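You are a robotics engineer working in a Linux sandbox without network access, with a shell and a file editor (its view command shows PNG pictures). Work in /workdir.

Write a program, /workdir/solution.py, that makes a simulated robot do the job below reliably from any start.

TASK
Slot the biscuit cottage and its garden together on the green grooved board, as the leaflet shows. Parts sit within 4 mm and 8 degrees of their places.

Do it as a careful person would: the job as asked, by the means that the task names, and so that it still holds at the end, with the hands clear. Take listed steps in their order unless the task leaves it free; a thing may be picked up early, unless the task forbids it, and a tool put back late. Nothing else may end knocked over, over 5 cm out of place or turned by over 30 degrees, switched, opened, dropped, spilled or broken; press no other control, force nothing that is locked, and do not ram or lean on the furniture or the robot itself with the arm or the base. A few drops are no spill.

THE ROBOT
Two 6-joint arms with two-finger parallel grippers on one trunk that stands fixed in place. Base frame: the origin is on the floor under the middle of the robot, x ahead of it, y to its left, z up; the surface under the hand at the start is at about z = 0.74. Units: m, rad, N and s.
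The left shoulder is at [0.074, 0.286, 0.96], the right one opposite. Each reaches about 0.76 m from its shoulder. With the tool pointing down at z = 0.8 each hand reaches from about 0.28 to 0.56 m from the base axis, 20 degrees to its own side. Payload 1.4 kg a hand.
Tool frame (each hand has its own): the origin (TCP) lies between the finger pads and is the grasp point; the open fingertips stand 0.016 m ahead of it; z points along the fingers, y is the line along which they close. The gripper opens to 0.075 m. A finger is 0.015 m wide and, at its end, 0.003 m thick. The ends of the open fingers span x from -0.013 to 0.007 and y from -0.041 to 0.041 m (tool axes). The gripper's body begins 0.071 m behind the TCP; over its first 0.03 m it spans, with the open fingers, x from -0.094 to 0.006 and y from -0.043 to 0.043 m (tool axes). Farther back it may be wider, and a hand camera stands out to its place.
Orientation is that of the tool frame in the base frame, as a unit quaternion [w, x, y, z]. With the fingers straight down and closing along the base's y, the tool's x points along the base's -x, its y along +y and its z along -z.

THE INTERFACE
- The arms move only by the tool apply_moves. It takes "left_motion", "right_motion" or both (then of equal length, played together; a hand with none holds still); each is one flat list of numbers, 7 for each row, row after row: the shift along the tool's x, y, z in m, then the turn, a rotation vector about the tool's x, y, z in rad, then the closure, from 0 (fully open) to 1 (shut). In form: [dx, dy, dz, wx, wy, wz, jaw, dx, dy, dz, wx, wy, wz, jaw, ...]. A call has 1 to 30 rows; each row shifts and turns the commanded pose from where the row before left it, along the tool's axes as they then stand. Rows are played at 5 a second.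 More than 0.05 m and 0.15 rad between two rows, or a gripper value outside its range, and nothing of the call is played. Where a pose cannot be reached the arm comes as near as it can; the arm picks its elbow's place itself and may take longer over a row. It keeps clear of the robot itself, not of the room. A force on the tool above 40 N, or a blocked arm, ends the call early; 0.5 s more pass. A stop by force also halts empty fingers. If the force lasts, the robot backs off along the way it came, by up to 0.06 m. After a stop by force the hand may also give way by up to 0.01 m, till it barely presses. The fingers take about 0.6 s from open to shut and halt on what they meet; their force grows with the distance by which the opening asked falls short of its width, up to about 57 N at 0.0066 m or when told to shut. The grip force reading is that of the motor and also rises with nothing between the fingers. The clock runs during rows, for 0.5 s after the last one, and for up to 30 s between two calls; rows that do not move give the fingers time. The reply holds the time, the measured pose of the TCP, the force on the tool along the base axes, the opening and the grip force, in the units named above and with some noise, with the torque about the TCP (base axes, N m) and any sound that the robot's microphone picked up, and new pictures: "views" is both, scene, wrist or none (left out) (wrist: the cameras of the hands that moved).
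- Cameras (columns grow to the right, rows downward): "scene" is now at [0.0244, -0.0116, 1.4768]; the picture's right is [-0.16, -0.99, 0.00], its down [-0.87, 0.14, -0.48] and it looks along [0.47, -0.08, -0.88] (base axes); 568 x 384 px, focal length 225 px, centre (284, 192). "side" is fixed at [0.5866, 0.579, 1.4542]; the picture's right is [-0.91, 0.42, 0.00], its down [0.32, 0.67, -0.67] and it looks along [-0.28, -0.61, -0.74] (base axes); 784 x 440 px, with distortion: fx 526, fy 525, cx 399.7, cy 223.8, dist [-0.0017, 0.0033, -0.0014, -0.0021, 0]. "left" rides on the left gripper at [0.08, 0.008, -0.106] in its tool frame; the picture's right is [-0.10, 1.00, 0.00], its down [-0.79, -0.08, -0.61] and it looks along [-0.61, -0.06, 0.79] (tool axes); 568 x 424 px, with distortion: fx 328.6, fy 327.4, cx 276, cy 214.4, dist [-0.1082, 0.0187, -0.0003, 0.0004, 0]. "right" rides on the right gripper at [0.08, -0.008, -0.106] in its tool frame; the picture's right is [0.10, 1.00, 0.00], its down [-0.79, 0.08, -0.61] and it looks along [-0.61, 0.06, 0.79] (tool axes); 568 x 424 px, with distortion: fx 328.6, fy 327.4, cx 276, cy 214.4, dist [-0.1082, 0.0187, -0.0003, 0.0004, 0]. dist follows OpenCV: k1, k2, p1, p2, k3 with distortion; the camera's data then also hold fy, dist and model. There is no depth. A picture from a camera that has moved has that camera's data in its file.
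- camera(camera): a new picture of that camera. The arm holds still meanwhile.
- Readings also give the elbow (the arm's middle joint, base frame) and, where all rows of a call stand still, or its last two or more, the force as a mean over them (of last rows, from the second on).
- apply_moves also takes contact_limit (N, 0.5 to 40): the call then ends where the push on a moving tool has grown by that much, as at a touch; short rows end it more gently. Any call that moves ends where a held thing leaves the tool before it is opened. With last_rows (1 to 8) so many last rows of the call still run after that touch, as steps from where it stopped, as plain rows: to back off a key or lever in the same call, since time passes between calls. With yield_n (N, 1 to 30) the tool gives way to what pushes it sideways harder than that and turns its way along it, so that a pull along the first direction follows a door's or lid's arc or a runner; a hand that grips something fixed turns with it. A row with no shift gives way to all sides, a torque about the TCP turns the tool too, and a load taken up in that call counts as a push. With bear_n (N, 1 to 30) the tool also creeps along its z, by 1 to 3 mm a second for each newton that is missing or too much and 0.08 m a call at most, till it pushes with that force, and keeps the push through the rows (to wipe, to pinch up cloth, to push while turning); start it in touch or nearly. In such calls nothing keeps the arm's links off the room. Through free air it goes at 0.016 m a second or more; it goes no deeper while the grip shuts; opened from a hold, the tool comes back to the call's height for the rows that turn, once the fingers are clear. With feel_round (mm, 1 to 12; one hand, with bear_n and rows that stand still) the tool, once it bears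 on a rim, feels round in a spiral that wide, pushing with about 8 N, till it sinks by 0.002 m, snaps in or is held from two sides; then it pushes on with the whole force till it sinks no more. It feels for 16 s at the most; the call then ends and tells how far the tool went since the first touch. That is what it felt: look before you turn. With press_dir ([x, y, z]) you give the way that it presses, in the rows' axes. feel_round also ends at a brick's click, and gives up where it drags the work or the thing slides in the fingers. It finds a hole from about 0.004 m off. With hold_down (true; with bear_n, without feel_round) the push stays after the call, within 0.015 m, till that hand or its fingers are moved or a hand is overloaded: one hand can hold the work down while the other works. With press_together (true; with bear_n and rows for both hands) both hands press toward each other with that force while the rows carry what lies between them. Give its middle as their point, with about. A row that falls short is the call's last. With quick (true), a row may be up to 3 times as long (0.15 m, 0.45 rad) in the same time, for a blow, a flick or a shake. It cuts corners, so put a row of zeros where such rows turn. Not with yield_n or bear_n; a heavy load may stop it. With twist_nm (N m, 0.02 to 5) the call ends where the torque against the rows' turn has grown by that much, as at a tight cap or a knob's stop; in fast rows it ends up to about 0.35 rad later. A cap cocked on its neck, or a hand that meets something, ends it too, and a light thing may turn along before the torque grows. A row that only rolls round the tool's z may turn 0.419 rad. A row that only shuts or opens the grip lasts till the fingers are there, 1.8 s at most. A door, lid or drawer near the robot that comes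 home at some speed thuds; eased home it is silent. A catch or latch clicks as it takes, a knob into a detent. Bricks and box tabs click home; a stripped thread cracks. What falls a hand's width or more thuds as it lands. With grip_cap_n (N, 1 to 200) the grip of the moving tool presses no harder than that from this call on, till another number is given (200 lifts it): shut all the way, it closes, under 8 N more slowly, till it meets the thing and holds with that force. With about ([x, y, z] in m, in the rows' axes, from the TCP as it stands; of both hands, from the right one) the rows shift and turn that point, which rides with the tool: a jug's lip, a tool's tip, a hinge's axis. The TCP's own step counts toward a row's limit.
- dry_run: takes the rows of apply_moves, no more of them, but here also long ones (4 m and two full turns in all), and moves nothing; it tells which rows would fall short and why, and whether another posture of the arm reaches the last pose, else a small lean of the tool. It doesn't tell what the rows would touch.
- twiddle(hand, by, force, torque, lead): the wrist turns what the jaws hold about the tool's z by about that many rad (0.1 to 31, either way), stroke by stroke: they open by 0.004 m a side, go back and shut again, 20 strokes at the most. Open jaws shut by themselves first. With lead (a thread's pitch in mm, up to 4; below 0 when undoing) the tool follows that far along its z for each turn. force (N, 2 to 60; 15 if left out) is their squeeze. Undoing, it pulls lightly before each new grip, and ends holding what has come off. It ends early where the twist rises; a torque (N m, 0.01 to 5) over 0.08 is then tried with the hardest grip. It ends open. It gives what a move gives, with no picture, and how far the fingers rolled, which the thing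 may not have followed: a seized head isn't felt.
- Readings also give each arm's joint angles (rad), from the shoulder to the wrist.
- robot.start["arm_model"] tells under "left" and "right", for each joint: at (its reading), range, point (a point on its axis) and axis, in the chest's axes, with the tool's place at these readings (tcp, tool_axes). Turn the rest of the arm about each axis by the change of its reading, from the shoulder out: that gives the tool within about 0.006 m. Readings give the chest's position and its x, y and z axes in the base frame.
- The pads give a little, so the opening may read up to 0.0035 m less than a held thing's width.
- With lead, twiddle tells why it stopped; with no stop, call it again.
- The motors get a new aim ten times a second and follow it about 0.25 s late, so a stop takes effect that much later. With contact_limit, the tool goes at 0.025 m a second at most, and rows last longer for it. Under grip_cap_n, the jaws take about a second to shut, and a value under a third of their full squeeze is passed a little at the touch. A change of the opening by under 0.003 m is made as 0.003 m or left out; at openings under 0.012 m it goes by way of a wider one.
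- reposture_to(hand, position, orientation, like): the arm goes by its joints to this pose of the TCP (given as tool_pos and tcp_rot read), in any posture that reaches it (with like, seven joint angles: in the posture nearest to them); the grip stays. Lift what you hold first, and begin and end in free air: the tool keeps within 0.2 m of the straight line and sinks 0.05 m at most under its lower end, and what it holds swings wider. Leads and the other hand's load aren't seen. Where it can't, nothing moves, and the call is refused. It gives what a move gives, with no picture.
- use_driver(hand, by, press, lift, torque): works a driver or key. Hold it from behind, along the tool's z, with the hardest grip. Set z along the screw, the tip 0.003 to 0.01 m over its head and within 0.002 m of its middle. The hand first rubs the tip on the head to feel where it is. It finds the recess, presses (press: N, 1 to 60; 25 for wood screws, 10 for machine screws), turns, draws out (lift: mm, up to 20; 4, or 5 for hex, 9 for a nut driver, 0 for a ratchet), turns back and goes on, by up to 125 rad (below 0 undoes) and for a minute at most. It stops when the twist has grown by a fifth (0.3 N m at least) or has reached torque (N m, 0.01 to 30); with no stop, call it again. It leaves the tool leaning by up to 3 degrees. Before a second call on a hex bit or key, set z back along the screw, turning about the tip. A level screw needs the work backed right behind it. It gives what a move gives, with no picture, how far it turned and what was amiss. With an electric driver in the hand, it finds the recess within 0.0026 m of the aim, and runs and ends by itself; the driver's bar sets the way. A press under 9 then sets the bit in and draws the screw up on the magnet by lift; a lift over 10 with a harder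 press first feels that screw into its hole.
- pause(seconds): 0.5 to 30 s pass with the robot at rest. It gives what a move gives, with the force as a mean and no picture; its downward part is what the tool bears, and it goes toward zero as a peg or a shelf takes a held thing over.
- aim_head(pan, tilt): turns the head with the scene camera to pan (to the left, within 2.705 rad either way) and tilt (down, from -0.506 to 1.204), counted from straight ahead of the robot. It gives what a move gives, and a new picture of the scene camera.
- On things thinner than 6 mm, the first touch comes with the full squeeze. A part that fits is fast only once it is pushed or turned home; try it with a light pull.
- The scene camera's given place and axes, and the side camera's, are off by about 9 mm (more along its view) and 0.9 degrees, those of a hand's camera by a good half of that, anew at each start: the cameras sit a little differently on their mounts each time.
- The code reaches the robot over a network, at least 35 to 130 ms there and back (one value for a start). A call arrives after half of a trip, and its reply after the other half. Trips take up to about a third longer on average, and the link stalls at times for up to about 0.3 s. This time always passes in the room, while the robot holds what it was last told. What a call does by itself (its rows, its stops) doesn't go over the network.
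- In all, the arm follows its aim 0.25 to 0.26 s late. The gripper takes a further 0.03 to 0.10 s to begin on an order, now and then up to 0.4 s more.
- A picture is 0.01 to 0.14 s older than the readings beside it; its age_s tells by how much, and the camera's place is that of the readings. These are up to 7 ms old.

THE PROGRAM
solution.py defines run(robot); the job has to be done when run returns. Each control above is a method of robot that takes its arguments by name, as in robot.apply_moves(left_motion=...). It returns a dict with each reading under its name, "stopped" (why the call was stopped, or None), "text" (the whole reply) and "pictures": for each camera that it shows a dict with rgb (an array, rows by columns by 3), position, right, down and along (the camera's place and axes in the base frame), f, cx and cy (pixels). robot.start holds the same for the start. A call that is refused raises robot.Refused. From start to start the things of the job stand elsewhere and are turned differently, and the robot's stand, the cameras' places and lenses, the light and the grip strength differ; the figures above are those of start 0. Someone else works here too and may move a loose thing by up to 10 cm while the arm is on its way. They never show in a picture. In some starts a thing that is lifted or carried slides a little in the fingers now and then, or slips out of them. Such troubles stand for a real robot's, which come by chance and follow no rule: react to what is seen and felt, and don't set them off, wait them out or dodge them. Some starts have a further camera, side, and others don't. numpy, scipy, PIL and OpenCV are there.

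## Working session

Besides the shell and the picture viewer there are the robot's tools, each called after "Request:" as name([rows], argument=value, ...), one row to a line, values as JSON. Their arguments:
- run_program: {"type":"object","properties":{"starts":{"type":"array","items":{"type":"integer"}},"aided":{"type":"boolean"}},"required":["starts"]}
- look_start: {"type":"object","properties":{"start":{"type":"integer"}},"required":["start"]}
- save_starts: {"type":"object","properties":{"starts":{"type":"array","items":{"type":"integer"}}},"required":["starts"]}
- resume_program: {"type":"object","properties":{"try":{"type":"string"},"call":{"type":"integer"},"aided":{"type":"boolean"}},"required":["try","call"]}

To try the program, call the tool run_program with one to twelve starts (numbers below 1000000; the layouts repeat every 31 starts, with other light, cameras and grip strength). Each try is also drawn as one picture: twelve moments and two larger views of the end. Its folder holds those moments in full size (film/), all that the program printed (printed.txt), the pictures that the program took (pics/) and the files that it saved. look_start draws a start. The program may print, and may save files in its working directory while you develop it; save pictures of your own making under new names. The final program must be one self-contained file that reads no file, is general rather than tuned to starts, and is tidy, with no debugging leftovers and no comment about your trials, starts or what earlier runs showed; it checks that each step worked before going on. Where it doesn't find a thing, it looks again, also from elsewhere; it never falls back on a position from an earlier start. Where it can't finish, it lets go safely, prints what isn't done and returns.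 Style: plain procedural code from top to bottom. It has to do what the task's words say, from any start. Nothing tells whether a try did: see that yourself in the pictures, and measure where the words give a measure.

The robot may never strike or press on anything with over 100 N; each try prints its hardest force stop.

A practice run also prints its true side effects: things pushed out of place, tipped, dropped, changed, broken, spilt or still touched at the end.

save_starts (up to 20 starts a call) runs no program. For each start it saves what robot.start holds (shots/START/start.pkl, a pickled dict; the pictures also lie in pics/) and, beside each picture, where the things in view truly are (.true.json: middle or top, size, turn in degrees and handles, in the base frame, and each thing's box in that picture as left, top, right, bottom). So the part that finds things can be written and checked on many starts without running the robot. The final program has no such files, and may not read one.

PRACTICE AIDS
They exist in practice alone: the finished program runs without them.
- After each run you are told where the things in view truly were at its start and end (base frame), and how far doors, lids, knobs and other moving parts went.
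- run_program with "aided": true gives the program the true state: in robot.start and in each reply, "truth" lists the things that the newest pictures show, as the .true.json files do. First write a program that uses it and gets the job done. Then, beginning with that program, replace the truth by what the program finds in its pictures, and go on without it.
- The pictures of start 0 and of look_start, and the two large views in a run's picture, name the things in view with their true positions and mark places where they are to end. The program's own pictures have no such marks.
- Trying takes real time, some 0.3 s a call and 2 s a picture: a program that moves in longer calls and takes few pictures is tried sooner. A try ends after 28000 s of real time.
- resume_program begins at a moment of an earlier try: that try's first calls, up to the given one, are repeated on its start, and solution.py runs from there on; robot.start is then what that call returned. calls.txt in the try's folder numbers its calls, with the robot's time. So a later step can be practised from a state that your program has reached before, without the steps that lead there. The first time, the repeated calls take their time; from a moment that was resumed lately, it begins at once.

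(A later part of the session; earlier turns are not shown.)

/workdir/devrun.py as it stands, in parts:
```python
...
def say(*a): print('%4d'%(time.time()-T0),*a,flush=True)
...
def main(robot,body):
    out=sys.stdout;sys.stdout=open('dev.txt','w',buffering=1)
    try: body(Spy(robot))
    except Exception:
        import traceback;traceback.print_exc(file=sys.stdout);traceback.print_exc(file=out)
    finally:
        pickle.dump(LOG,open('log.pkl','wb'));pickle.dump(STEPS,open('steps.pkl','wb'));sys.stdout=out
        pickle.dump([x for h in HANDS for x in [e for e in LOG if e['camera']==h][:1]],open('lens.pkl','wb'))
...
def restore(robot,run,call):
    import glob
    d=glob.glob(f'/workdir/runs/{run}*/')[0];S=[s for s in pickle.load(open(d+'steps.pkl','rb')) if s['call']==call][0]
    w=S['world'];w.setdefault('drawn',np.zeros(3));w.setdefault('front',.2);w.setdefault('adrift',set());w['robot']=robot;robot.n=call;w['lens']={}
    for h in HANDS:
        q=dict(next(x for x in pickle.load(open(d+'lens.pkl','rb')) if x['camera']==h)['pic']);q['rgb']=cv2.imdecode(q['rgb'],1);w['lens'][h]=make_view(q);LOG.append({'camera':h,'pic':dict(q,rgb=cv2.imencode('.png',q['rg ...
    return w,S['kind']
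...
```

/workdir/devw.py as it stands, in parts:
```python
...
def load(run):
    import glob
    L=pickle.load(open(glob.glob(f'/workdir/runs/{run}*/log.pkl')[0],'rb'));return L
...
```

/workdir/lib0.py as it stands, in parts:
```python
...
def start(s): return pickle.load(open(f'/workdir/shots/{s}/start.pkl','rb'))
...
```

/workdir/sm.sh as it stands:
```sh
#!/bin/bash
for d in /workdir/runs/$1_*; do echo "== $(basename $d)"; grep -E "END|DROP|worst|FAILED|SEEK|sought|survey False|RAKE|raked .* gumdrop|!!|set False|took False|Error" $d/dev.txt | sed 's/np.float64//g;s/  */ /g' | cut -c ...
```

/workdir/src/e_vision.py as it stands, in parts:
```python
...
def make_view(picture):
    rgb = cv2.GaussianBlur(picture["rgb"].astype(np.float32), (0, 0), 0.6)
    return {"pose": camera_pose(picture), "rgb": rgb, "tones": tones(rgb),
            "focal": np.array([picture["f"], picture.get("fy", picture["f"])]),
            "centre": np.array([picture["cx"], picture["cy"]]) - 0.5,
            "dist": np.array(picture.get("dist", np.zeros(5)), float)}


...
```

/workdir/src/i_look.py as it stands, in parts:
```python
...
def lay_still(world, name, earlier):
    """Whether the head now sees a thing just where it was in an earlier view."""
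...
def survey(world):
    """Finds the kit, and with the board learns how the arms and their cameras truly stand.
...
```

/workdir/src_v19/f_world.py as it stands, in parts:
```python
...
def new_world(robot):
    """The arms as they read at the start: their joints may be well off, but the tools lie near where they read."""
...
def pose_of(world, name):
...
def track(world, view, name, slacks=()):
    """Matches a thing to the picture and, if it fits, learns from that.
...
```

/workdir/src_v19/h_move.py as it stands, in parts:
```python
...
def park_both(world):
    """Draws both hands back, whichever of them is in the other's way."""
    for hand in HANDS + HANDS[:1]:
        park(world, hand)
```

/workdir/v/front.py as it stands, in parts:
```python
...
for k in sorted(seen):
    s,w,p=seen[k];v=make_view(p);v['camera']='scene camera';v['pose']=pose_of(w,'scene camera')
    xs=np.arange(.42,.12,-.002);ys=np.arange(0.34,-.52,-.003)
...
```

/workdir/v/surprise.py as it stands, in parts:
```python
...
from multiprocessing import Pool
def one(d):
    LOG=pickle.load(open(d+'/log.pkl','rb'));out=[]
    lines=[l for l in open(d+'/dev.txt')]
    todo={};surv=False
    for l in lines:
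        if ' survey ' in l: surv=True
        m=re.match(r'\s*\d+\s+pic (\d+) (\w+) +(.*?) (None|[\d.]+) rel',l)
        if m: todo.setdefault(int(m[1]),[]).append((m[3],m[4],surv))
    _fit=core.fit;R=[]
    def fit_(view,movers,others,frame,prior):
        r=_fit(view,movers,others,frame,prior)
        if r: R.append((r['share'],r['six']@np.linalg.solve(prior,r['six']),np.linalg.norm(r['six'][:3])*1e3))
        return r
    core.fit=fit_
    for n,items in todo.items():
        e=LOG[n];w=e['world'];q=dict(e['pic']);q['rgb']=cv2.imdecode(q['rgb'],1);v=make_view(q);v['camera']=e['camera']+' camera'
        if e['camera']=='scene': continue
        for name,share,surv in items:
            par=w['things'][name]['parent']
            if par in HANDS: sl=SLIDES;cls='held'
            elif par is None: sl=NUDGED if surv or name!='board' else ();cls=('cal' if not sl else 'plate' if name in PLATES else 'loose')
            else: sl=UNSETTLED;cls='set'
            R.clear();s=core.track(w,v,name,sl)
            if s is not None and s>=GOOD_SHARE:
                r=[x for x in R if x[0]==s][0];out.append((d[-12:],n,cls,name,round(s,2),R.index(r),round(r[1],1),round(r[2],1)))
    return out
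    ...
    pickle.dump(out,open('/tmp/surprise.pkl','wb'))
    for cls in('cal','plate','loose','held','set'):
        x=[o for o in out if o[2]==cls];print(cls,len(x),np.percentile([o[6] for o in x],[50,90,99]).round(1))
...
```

```bash
cd /workdir && cat > solution.py <<'E'
import sys; sys.path.insert(0,'/workdir')
import devrun,core
def body(robot):
    w=core.new_world(robot);core.survey(w);core.park_both(w)
def run(robot): devrun.main(robot,body)
E
```

```text
(no output)
```

Request:
run_program(starts=[316,94,157,167,207,217])

```text
start 316: the program ran to its end; ended at 147 s after 46 calls; force stops 0; side effects: none; picture: runs/084_start316/film.png
truly, at the start (base frame, m): grooved board middle [0.387, -0.078, 0.747], turned 95.0 degrees; wall biscuit middle [0.543, 0.194, 0.778], turned -92.0 degrees; wall biscuit middle [0.501, 0.195, 0.778], turned -92.0 degrees; gable biscuit middle [0.627, 0.191, 0.807], turned -92.0 degrees; gable biscuit middle [0.585, 0.192, 0.807], turned -92.0 degrees; cleft tree biscuit middle [0.553, -0.415, 0.784], turned -97.0 degrees; pointed tree biscuit middle [0.608, -0.329, 0.793], turned -97.0 degrees; frog biscuit middle [0.564, -0.323, 0.775], turned -97.0 degrees; toadstool biscuit middle [0.508, -0.41, 0.772], turned -97.0 degrees; fence biscuit middle [0.464, -0.405, 0.767], turned -97.0 degrees; fence biscuit middle [0.474, -0.313, 0.767], turned -97.0 degrees; fence biscuit middle [0.419, -0.399, 0.767], turned -97.0 degrees; fence biscuit middle [0.429, -0.308, 0.767], turned -97.0 degrees; gate biscuit middle [0.519, -0.318, 0.771], turned -97.0 degrees; roof biscuit middle [0.412, 0.216, 0.744], turned -83.0 degrees; roof biscuit middle [0.319, 0.239, 0.744], turned -89.0 degrees
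truly, at the end (base frame, m): grooved board middle [0.387, -0.078, 0.747], turned 95.0 degrees; wall biscuit middle [0.543, 0.194, 0.778], turned -92.0 degrees; wall biscuit middle [0.501, 0.195, 0.778], turned -92.0 degrees; gable biscuit middle [0.627, 0.191, 0.807], turned -92.0 degrees; gable biscuit middle [0.585, 0.192, 0.807], turned -92.0 degrees; cleft tree biscuit middle [0.553, -0.415, 0.784], turned -97.0 degrees; pointed tree biscuit middle [0.608, -0.329, 0.793], turned -97.0 degrees; frog biscuit middle [0.564, -0.323, 0.775], turned -97.0 degrees; toadstool biscuit middle [0.508, -0.41, 0.772], turned -97.0 degrees; fence biscuit middle [0.464, -0.405, 0.767], turned -97.0 degrees; fence biscuit middle [0.474, -0.313, 0.767], turned -97.0 degrees; fence biscuit middle [0.419, -0.399, 0.767], turned -97.0 degrees; fence biscuit middle [0.429, -0.308, 0.767], turned -97.0 degrees; gate biscuit middle [0.519, -0.318, 0.771], turned -97.0 degrees; roof biscuit middle [0.412, 0.216, 0.744], turned -83.0 degrees; roof biscuit middle [0.319, 0.239, 0.744], turned -89.0 degrees

start 94: the program ran to its end; ended at 153 s after 49 calls; force stops 0; side effects: none; picture: runs/084_start94/film.png
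truly, at the start (base frame, m): grooved board middle [0.421, 0.026, 0.747], turned 5.0 degrees; wall biscuit middle [0.493, 0.27, 0.778], turned -102.0 degrees; wall biscuit middle [0.452, 0.279, 0.778], turned -102.0 degrees; gable biscuit middle [0.575, 0.253, 0.807], turned -102.0 degrees; gable biscuit middle [0.534, 0.262, 0.807], turned -102.0 degrees; cleft tree biscuit middle [0.509, -0.353, 0.784], turned -93.0 degrees; pointed tree biscuit middle [0.558, -0.264, 0.793], turned -93.0 degrees; frog biscuit middle [0.513, -0.262, 0.775], turned -93.0 degrees; toadstool biscuit middle [0.464, -0.351, 0.772], turned -93.0 degrees; fence biscuit middle [0.419, -0.349, 0.767], turned -93.0 degrees; fence biscuit middle [0.423, -0.257, 0.767], turned -93.0 degrees; fence biscuit middle [0.374, -0.347, 0.767], turned -93.0 degrees; fence biscuit middle [0.378, -0.255, 0.767], turned -93.0 degrees; gate biscuit middle [0.468, -0.259, 0.771], turned -93.0 degrees; roof biscuit middle [0.359, 0.244, 0.744], turned -85.0 degrees; roof biscuit middle [0.263, 0.27, 0.744], turned -91.0 degrees
truly, at the end (base frame, m): grooved board middle [0.421, 0.026, 0.747], turned 5.0 degrees; wall biscuit middle [0.493, 0.27, 0.778], turned -102.0 degrees; wall biscuit middle [0.452, 0.279, 0.778], turned -102.0 degrees; gable biscuit middle [0.575, 0.253, 0.807], turned -102.0 degrees; gable biscuit middle [0.534, 0.262, 0.807], turned -102.0 degrees; cleft tree biscuit middle [0.509, -0.353, 0.784], turned -93.0 degrees; pointed tree biscuit middle [0.558, -0.264, 0.793], turned -93.0 degrees; frog biscuit middle [0.513, -0.262, 0.775], turned -93.0 degrees; toadstool biscuit middle [0.464, -0.351, 0.772], turned -93.0 degrees; fence biscuit middle [0.419, -0.349, 0.767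], turned -93.0 degrees; fence biscuit middle [0.423, -0.257, 0.767], turned -93.0 degrees; fence biscuit middle [0.374, -0.347, 0.767], turned -93.0 degrees; fence biscuit middle [0.378, -0.255, 0.767], turned -93.0 degrees; gate biscuit middle [0.468, -0.259, 0.771], turned -93.0 degrees; roof biscuit middle [0.359, 0.244, 0.744], turned -85.0 degrees; roof biscuit middle [0.263, 0.27, 0.744], turned -91.0 degrees

start 157: the program ran to its end; ended at 145 s after 44 calls; force stops 0; side effects: none; picture: runs/084_start157/film.png
truly, at the start (base frame, m): grooved board middle [0.424, -0.014, 0.747], turned -94.0 degrees; wall biscuit middle [0.487, 0.223, 0.778], turned -89.0 degrees; wall biscuit middle [0.445, 0.223, 0.778], turned -89.0 degrees; gable biscuit middle [0.571, 0.225, 0.807], turned -89.0 degrees; gable biscuit middle [0.529, 0.224, 0.807], turned -89.0 degrees; cleft tree biscuit middle [0.515, -0.322, 0.784], turned -89.0 degrees; pointed tree biscuit middle [0.558, -0.229, 0.793], turned -89.0 degrees; frog biscuit middle [0.513, -0.23, 0.775], turned -89.0 degrees; toadstool biscuit middle [0.47, -0.323, 0.772], turned -89.0 degrees; fence biscuit middle [0.425, -0.324, 0.767], turned -89.0 degrees; fence biscuit middle [0.423, -0.232, 0.767], turned -89.0 degrees; fence biscuit middle [0.38, -0.325, 0.767], turned -89.0 degrees; fence biscuit middle [0.378, -0.233, 0.767], turned -89.0 degrees; gate biscuit middle [0.468, -0.231, 0.771], turned -89.0 degrees; roof biscuit middle [0.366, 0.224, 0.744], turned -100.0 degrees; roof biscuit middle [0.252, 0.252, 0.744], turned -93.0 degrees
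truly, at the end (base frame, m): grooved board middle [0.424, -0.014, 0.747], turned -94.0 degrees; wall biscuit middle [0.487, 0.223, 0.778], turned -89.0 degrees; wall biscuit middle [0.445, 0.223, 0.778], turned -89.0 degrees; gable biscuit middle [0.571, 0.225, 0.807], turned -89.0 degrees; gable biscuit middle [0.529, 0.224, 0.807], turned -89.0 degrees; cleft tree biscuit middle [0.515, -0.322, 0.784], turned -89.0 degrees; pointed tree biscuit middle [0.558, -0.229, 0.793], turned -89.0 degrees; frog biscuit middle [0.513, -0.23, 0.775], turned -89.0 degrees; toadstool biscuit middle [0.47, -0.323, 0.772], turned -89.0 degrees; fence biscuit middle [0.425, -0.324, 0.767], turned -89.0 degrees; fence biscuit middle [0.423, -0.232, 0.767], turned -89.0 degrees; fence biscuit middle [0.38, -0.325, 0.767], turned -89.0 degrees; fence biscuit middle [0.378, -0.233, 0.767], turned -89.0 degrees; gate biscuit middle [0.468, -0.231, 0.771], turned -89.0 degrees; roof biscuit middle [0.366, 0.224, 0.744], turned -100.0 degrees; roof biscuit middle [0.252, 0.252, 0.744], turned -93.0 degrees

start 167: the program ran to its end; ended at 139 s after 43 calls; force stops 0; side effects: none; picture: runs/084_start167/film.png
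truly, at the start (base frame, m): grooved board middle [0.383, -0.037, 0.747], turned -168.0 degrees; wall biscuit middle [0.478, 0.223, 0.778], turned -89.0 degrees; wall biscuit middle [0.436, 0.222, 0.778], turned -89.0 degrees; gable biscuit middle [0.562, 0.225, 0.807], turned -89.0 degrees; gable biscuit middle [0.52, 0.224, 0.807], turned -89.0 degrees; cleft tree biscuit middle [0.493, -0.356, 0.784], turned -85.0 degrees; pointed tree biscuit middle [0.529, -0.261, 0.793], turned -85.0 degrees; frog biscuit middle [0.484, -0.265, 0.775], turned -85.0 degrees; toadstool biscuit middle [0.448, -0.361, 0.772], turned -85.0 degrees; fence biscuit middle [0.403, -0.365, 0.767], turned -85.0 degrees; fence biscuit middle [0.395, -0.273, 0.767], turned -85.0 degrees; fence biscuit middle [0.358, -0.369, 0.767], turned -85.0 degrees; fence biscuit middle [0.35, -0.277, 0.767], turned -85.0 degrees; gate biscuit middle [0.439, -0.269, 0.771], turned -85.0 degrees; roof biscuit middle [0.359, 0.231, 0.744], turned -82.0 degrees; roof biscuit middle [0.256, 0.208, 0.744], turned -82.0 degrees
truly, at the end (base frame, m): grooved board middle [0.383, -0.037, 0.747], turned -168.0 degrees; wall biscuit middle [0.478, 0.223, 0.778], turned -89.0 degrees; wall biscuit middle [0.436, 0.222, 0.778], turned -89.0 degrees; gable biscuit middle [0.562, 0.225, 0.807], turned -89.0 degrees; gable biscuit middle [0.52, 0.224, 0.807], turned -89.0 degrees; cleft tree biscuit middle [0.493, -0.356, 0.784], turned -85.0 degrees; pointed tree biscuit middle [0.529, -0.261, 0.793], turned -85.0 degrees; frog biscuit middle [0.484, -0.265, 0.775], turned -85.0 degrees; toadstool biscuit middle [0.448, -0.361, 0.772], turned -85.0 degrees; fence biscuit middle [0.403, -0.365, 0.767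], turned -85.0 degrees; fence biscuit middle [0.395, -0.273, 0.767], turned -85.0 degrees; fence biscuit middle [0.358, -0.369, 0.767], turned -85.0 degrees; fence biscuit middle [0.35, -0.277, 0.767], turned -85.0 degrees; gate biscuit middle [0.439, -0.269, 0.771], turned -85.0 degrees; roof biscuit middle [0.359, 0.231, 0.744], turned -82.0 degrees; roof biscuit middle [0.256, 0.208, 0.744], turned -82.0 degrees

start 207: the program ran to its end; ended at 135 s after 43 calls; force stops 0; side effects: none; picture: runs/084_start207/film.png
truly, at the start (base frame, m): grooved board middle [0.379, -0.068, 0.747], turned -95.0 degrees; wall biscuit middle [0.439, 0.207, 0.778], turned -89.0 degrees; wall biscuit middle [0.397, 0.207, 0.778], turned -89.0 degrees; gable biscuit middle [0.523, 0.209, 0.807], turned -89.0 degrees; gable biscuit middle [0.481, 0.208, 0.807], turned -89.0 degrees; cleft tree biscuit middle [0.385, -0.386, 0.784], turned -93.0 degrees; pointed tree biscuit middle [0.434, -0.297, 0.793], turned -93.0 degrees; frog biscuit middle [0.389, -0.295, 0.775], turned -93.0 degrees; toadstool biscuit middle [0.34, -0.384, 0.772], turned -93.0 degrees; fence biscuit middle [0.295, -0.382, 0.767], turned -93.0 degrees; fence biscuit middle [0.299, -0.29, 0.767], turned -93.0 degrees; fence biscuit middle [0.25, -0.38, 0.767], turned -93.0 degrees; fence biscuit middle [0.254, -0.288, 0.767], turned -93.0 degrees; gate biscuit middle [0.344, -0.292, 0.771], turned -93.0 degrees; roof biscuit middle [0.308, 0.2, 0.744], turned -87.0 degrees; roof biscuit middle [0.213, 0.204, 0.744], turned -86.0 degrees
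truly, at the end (base frame, m): grooved board middle [0.379, -0.068, 0.747], turned -95.0 degrees; wall biscuit middle [0.439, 0.207, 0.778], turned -89.0 degrees; wall biscuit middle [0.397, 0.207, 0.778], turned -89.0 degrees; gable biscuit middle [0.523, 0.209, 0.807], turned -89.0 degrees; gable biscuit middle [0.481, 0.208, 0.807], turned -89.0 degrees; cleft tree biscuit middle [0.385, -0.386, 0.784], turned -93.0 degrees; pointed tree biscuit middle [0.434, -0.297, 0.793], turned -93.0 degrees; frog biscuit middle [0.389, -0.295, 0.775], turned -93.0 degrees; toadstool biscuit middle [0.34, -0.384, 0.772], turned -93.0 degrees; fence biscuit middle [0.295, -0.382, 0.767], turned -93.0 degrees; fence biscuit middle [0.299, -0.29, 0.767], turned -93.0 degrees; fence biscuit middle [0.25, -0.38, 0.767], turned -93.0 degrees; fence biscuit middle [0.254, -0.288, 0.767], turned -93.0 degrees; gate biscuit middle [0.344, -0.292, 0.771], turned -93.0 degrees; roof biscuit middle [0.308, 0.2, 0.744], turned -87.0 degrees; roof biscuit middle [0.213, 0.204, 0.744], turned -86.0 degrees

start 217: the program ran to its end; ended at 141 s after 45 calls; force stops 0; side effects: none; picture: runs/084_start217/film.png
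truly, at the start (base frame, m): grooved board middle [0.317, 0.005, 0.747], turned 93.0 degrees; wall biscuit middle [0.442, 0.273, 0.778], turned -90.0 degrees; wall biscuit middle [0.4, 0.273, 0.778], turned -90.0 degrees; gable biscuit middle [0.526, 0.273, 0.807], turned -90.0 degrees; gable biscuit middle [0.484, 0.273, 0.807], turned -90.0 degrees; cleft tree biscuit middle [0.461, -0.335, 0.784], turned -102.0 degrees; pointed tree biscuit middle [0.524, -0.254, 0.793], turned -102.0 degrees; frog biscuit middle [0.48, -0.245, 0.775], turned -102.0 degrees; toadstool biscuit middle [0.417, -0.326, 0.772], turned -102.0 degrees; fence biscuit middle [0.373, -0.317, 0.767], turned -102.0 degrees; fence biscuit middle [0.392, -0.227, 0.767], turned -102.0 degrees; fence biscuit middle [0.329, -0.307, 0.767], turned -102.0 degrees; fence biscuit middle [0.348, -0.217, 0.767], turned -102.0 degrees; gate biscuit middle [0.436, -0.236, 0.771], turned -102.0 degrees; roof biscuit middle [0.319, 0.285, 0.744], turned -89.0 degrees; roof biscuit middle [0.225, 0.267, 0.744], turned -84.0 degrees
truly, at the end (base frame, m): grooved board middle [0.317, 0.005, 0.747], turned 93.0 degrees; wall biscuit middle [0.442, 0.273, 0.778], turned -90.0 degrees; wall biscuit middle [0.4, 0.273, 0.778], turned -90.0 degrees; gable biscuit middle [0.526, 0.273, 0.807], turned -90.0 degrees; gable biscuit middle [0.484, 0.273, 0.807], turned -90.0 degrees; cleft tree biscuit middle [0.461, -0.335, 0.784], turned -102.0 degrees; pointed tree biscuit middle [0.524, -0.254, 0.793], turned -102.0 degrees; frog biscuit middle [0.48, -0.245, 0.775], turned -102.0 degrees; toadstool biscuit middle [0.417, -0.326, 0.772], turned -102.0 degrees; fence biscuit middle [0.373, -0.317, 0.767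], turned -102.0 degrees; fence biscuit middle [0.392, -0.227, 0.767], turned -102.0 degrees; fence biscuit middle [0.329, -0.307, 0.767], turned -102.0 degrees; fence biscuit middle [0.348, -0.217, 0.767], turned -102.0 degrees; gate biscuit middle [0.436, -0.236, 0.771], turned -102.0 degrees; roof biscuit middle [0.319, 0.285, 0.744], turned -89.0 degrees; roof biscuit middle [0.225, 0.267, 0.744], turned -84.0 degrees
```

```bash
cd /workdir && grep -h -E "STILL|SURPRISE|SEEK|survey " runs/084_*/dev.txt | cut -c1-100 | tr '\n' ';'; echo; cat > v/still.py <<'E'
import sys,glob,pickle
sys.path.insert(0,'/workdir')
import core
from core import *
def view(e):
    q=dict(e['pic']);q['rgb']=cv2.imdecode(q['rgb'],1);v=make_view(q);v['camera']=e['camera']+' camera';return v
def test(d):
    L=pickle.load(open(d+'/log.pkl','rb'));S=[i for i,e in enumerate(L) if e['camera']=='scene']
    if len(S)<2: return
    w=L[min(S[1]+2,len(L)-1)]['world'];w['reading']=L[S[1]]['world']['reading'];w['joints']=L[S[1]]['world']['joints']
    core.look=lambda w,c:dict(view(L[S[1]]),pose=pose_of(w,'scene camera'))
    R=[];f=core.fit
    def fit_(*a): r=f(*a);R.append(r);return r
    core.fit=fit_;r=core.lay_still(w,'board',view(L[0]));core.fit=f
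    print(d[-12:],S[1],r,[round(x['share'],2) for x in R],round(np.linalg.norm((R[0]['six']-R[1]['six'])[:3])*1e3,1))
    return L
for d in sorted(glob.glob('/workdir/runs/084_*'))+['/workdir/runs/'+x for x in '083_start316 078_start207 076_start171 074_start166 074_start167 074_start170'.split()]:
    try: test(d)
    except Exception as x: print(d[-12:],repr(x))
L=pickle.load(open('/workdir/runs/083_start316/log.pkl','rb'));print('pic 2 share now',core.track(L[2]['world'],view(L[2]),'board'))
E
python3 v/still.py
```

```text
 108 STILL True call 29; 138 survey True; 112 STILL True call 28; 141 survey True; 108 STILL True call 29; 137 survey True; 108 STILL True call 30; 137 survey True; 116 STILL True call 30; 147 survey True;  64 SEEK board [419.  19. 740.] call 6; 129 STILL True call 34; 160 survey True;
084_start157 11 True [np.float64(0.7), np.float64(0.7)] 0.0
084_start167 11 True [np.float64(0.7), np.float64(0.7)] 0.0
084_start207 11 True [np.float64(0.63), np.float64(0.64)] 0.1
084_start217 11 True [np.float64(0.69), np.float64(0.69)] 0.0
084_start316 11 True [np.float64(0.68), np.float64(0.68)] 0.0
/084_start94 2 True [np.float64(0.71), np.float64(0.72)] 0.0
083_start316 4 False [np.float64(0.68), np.float64(0.75)] 69.9
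078_start207 6 False [np.float64(0.64), np.float64(0.62)] 68.7
076_start171 2 True [np.float64(0.71), np.float64(0.71)] 0.0
074_start166 7 True [np.float64(0.68), np.float64(0.68)] 0.1
074_start167 4 False [np.float64(0.69), np.float64(0.54)] 60.5
074_start170 7 True [np.float64(0.69), np.float64(0.68)] 0.0
pic 2 share now 0.0
```

```bash
cd /workdir && ls runs/0[5-8]*/log.pkl | wc -l; sed -e 's/if e\[.camera.\]==.scene.: continue/if e["camera"]=="scene" or n>24: continue/' -e 's/^    _fit=core.fit;R=\[\]/    core.MOST_SURPRISE=1e9;_fit=FIT;R=[]/' -e 's/^def one(d):/FIT=core.fit\ndef one(d):\n    try: return one_(d)\n    except Exception as x: print(d[-12:],repr(x)[:60]);return []\ndef one_(d):/' -e "s/for cls in('cal','plate','loose','held','set')/for cls in('cal','plate','loose')/" -e 's/Pool(4)/Pool(2)/' -e 's/\[:8\]/[:12]/' v/surprise.py > v/surprise2.py; OMP_NUM_THREADS=1 timeout 570 python3 v/surprise2.py 066 068 070 072 074 076 078 080 2>&1 | tail -45
```

```text
112
068_start149 FileNotFoundError(2, 'No such file or directory')
070_start142 FileNotFoundError(2, 'No such file or directory')
070_start149 FileNotFoundError(2, 'No such file or directory')
/070_start94 FileNotFoundError(2, 'No such file or directory')
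cal 450 [ 5.4 12.3 22.3]
    074_start167 6 cal board 0.82 0 28.3 5.5
    076_start172 1 cal board 0.67 0 25.9 32.8
    078_start198 4 cal board 0.82 0 24.1 4.9
    076_start172 3 cal board 0.88 0 23.7 15.9
    076_start169 8 cal board 0.86 0 22.7 12.9
    066_start148 4 cal board 0.77 0 21.9 8.4
    074_start169 8 cal board 0.86 0 21.7 12.6
    066_start142 1 cal board 0.81 0 21.1 12.4
    072_start155 2 cal board 0.84 0 20.6 11.4
    074_start169 1 cal board 0.85 0 20.2 27.1
    076_start169 1 cal board 0.85 0 20.2 27.6
    074_start165 4 cal board 0.84 0 20.1 5.6
plate 428 [ 3.2 11.8 25.3]
    072_start156 13 plate house rack 0.78 0 39.1 19.5
    072_start155 18 plate board 0.76 0 31.0 10.5
    080_start248 18 plate board 0.83 0 30.3 11.4
    072_start153 12 plate garden rack 0.75 0 26.1 6.8
    074_start167 13 plate house rack 0.81 0 25.7 7.7
    066_start148 11 plate house rack 0.79 0 24.2 5.5
    072_start155 11 plate house rack 0.79 0 22.6 5.3
    074_start165 17 plate garden rack 0.85 0 21.7 5.4
    074_start167 14 plate garden rack 0.81 0 21.6 6.0
    076_start171 13 plate house rack 0.89 0 20.0 8.8
    066_start142 14 plate garden rack 0.82 0 18.8 11.3
    080_start248 17 plate garden rack 0.88 0 18.4 5.4
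loose 182 [ 2.7  6.5 16.1]
    080_start248 14 loose roof 2 0.97 0 20.1 7.5
    074_start167 15 loose roof 1 0.95 0 18.2 7.1
    072_start155 13 loose roof 1 0.96 0 15.6 6.7
    080_start248 13 loose roof 1 0.96 0 15.6 8.0
    078_start198 13 loose roof 1 0.52 0 14.9 6.6
    072_start155 15 loose gumdrop 1 1.0 0 13.7 10.9
    072_start151 14 loose roof 2 0.92 0 9.6 4.3
    076_start169 15 loose gumdrop 1 1.0 0 8.6 19.1
    074_start169 15 loose gumdrop 1 1.0 0 8.4 19.1
    080_start220 14 loose roof 2 0.94 0 8.2 5.1
    080_start235 13 loose roof 1 0.78 0 8.2 5.8
    072_start155 16 loose gumdrop 2 1.0 0 7.9 18.9
```

```bash
cd /workdir && cp -r src src_v20
cat > solution.py <<'E'
import sys; sys.path.insert(0,'/workdir')
import devrun,core
def run(robot):
    force=[round(robot.start['left_tool_pos'][0]*1e4)%3==0]
    still=core.lay_still
    def lay_still(*a):
        r=still(*a)
        if force[0]: force[0]=False;devrun.say('FORCED restart');return False
        return r
    core.lay_still=lay_still
    devrun.main(robot,core.run)
E
sed -i 's/END|DROP/END|STILL False|FORCED|SURPRISE|DROP/' sm.sh
```

```text
(no output)
```

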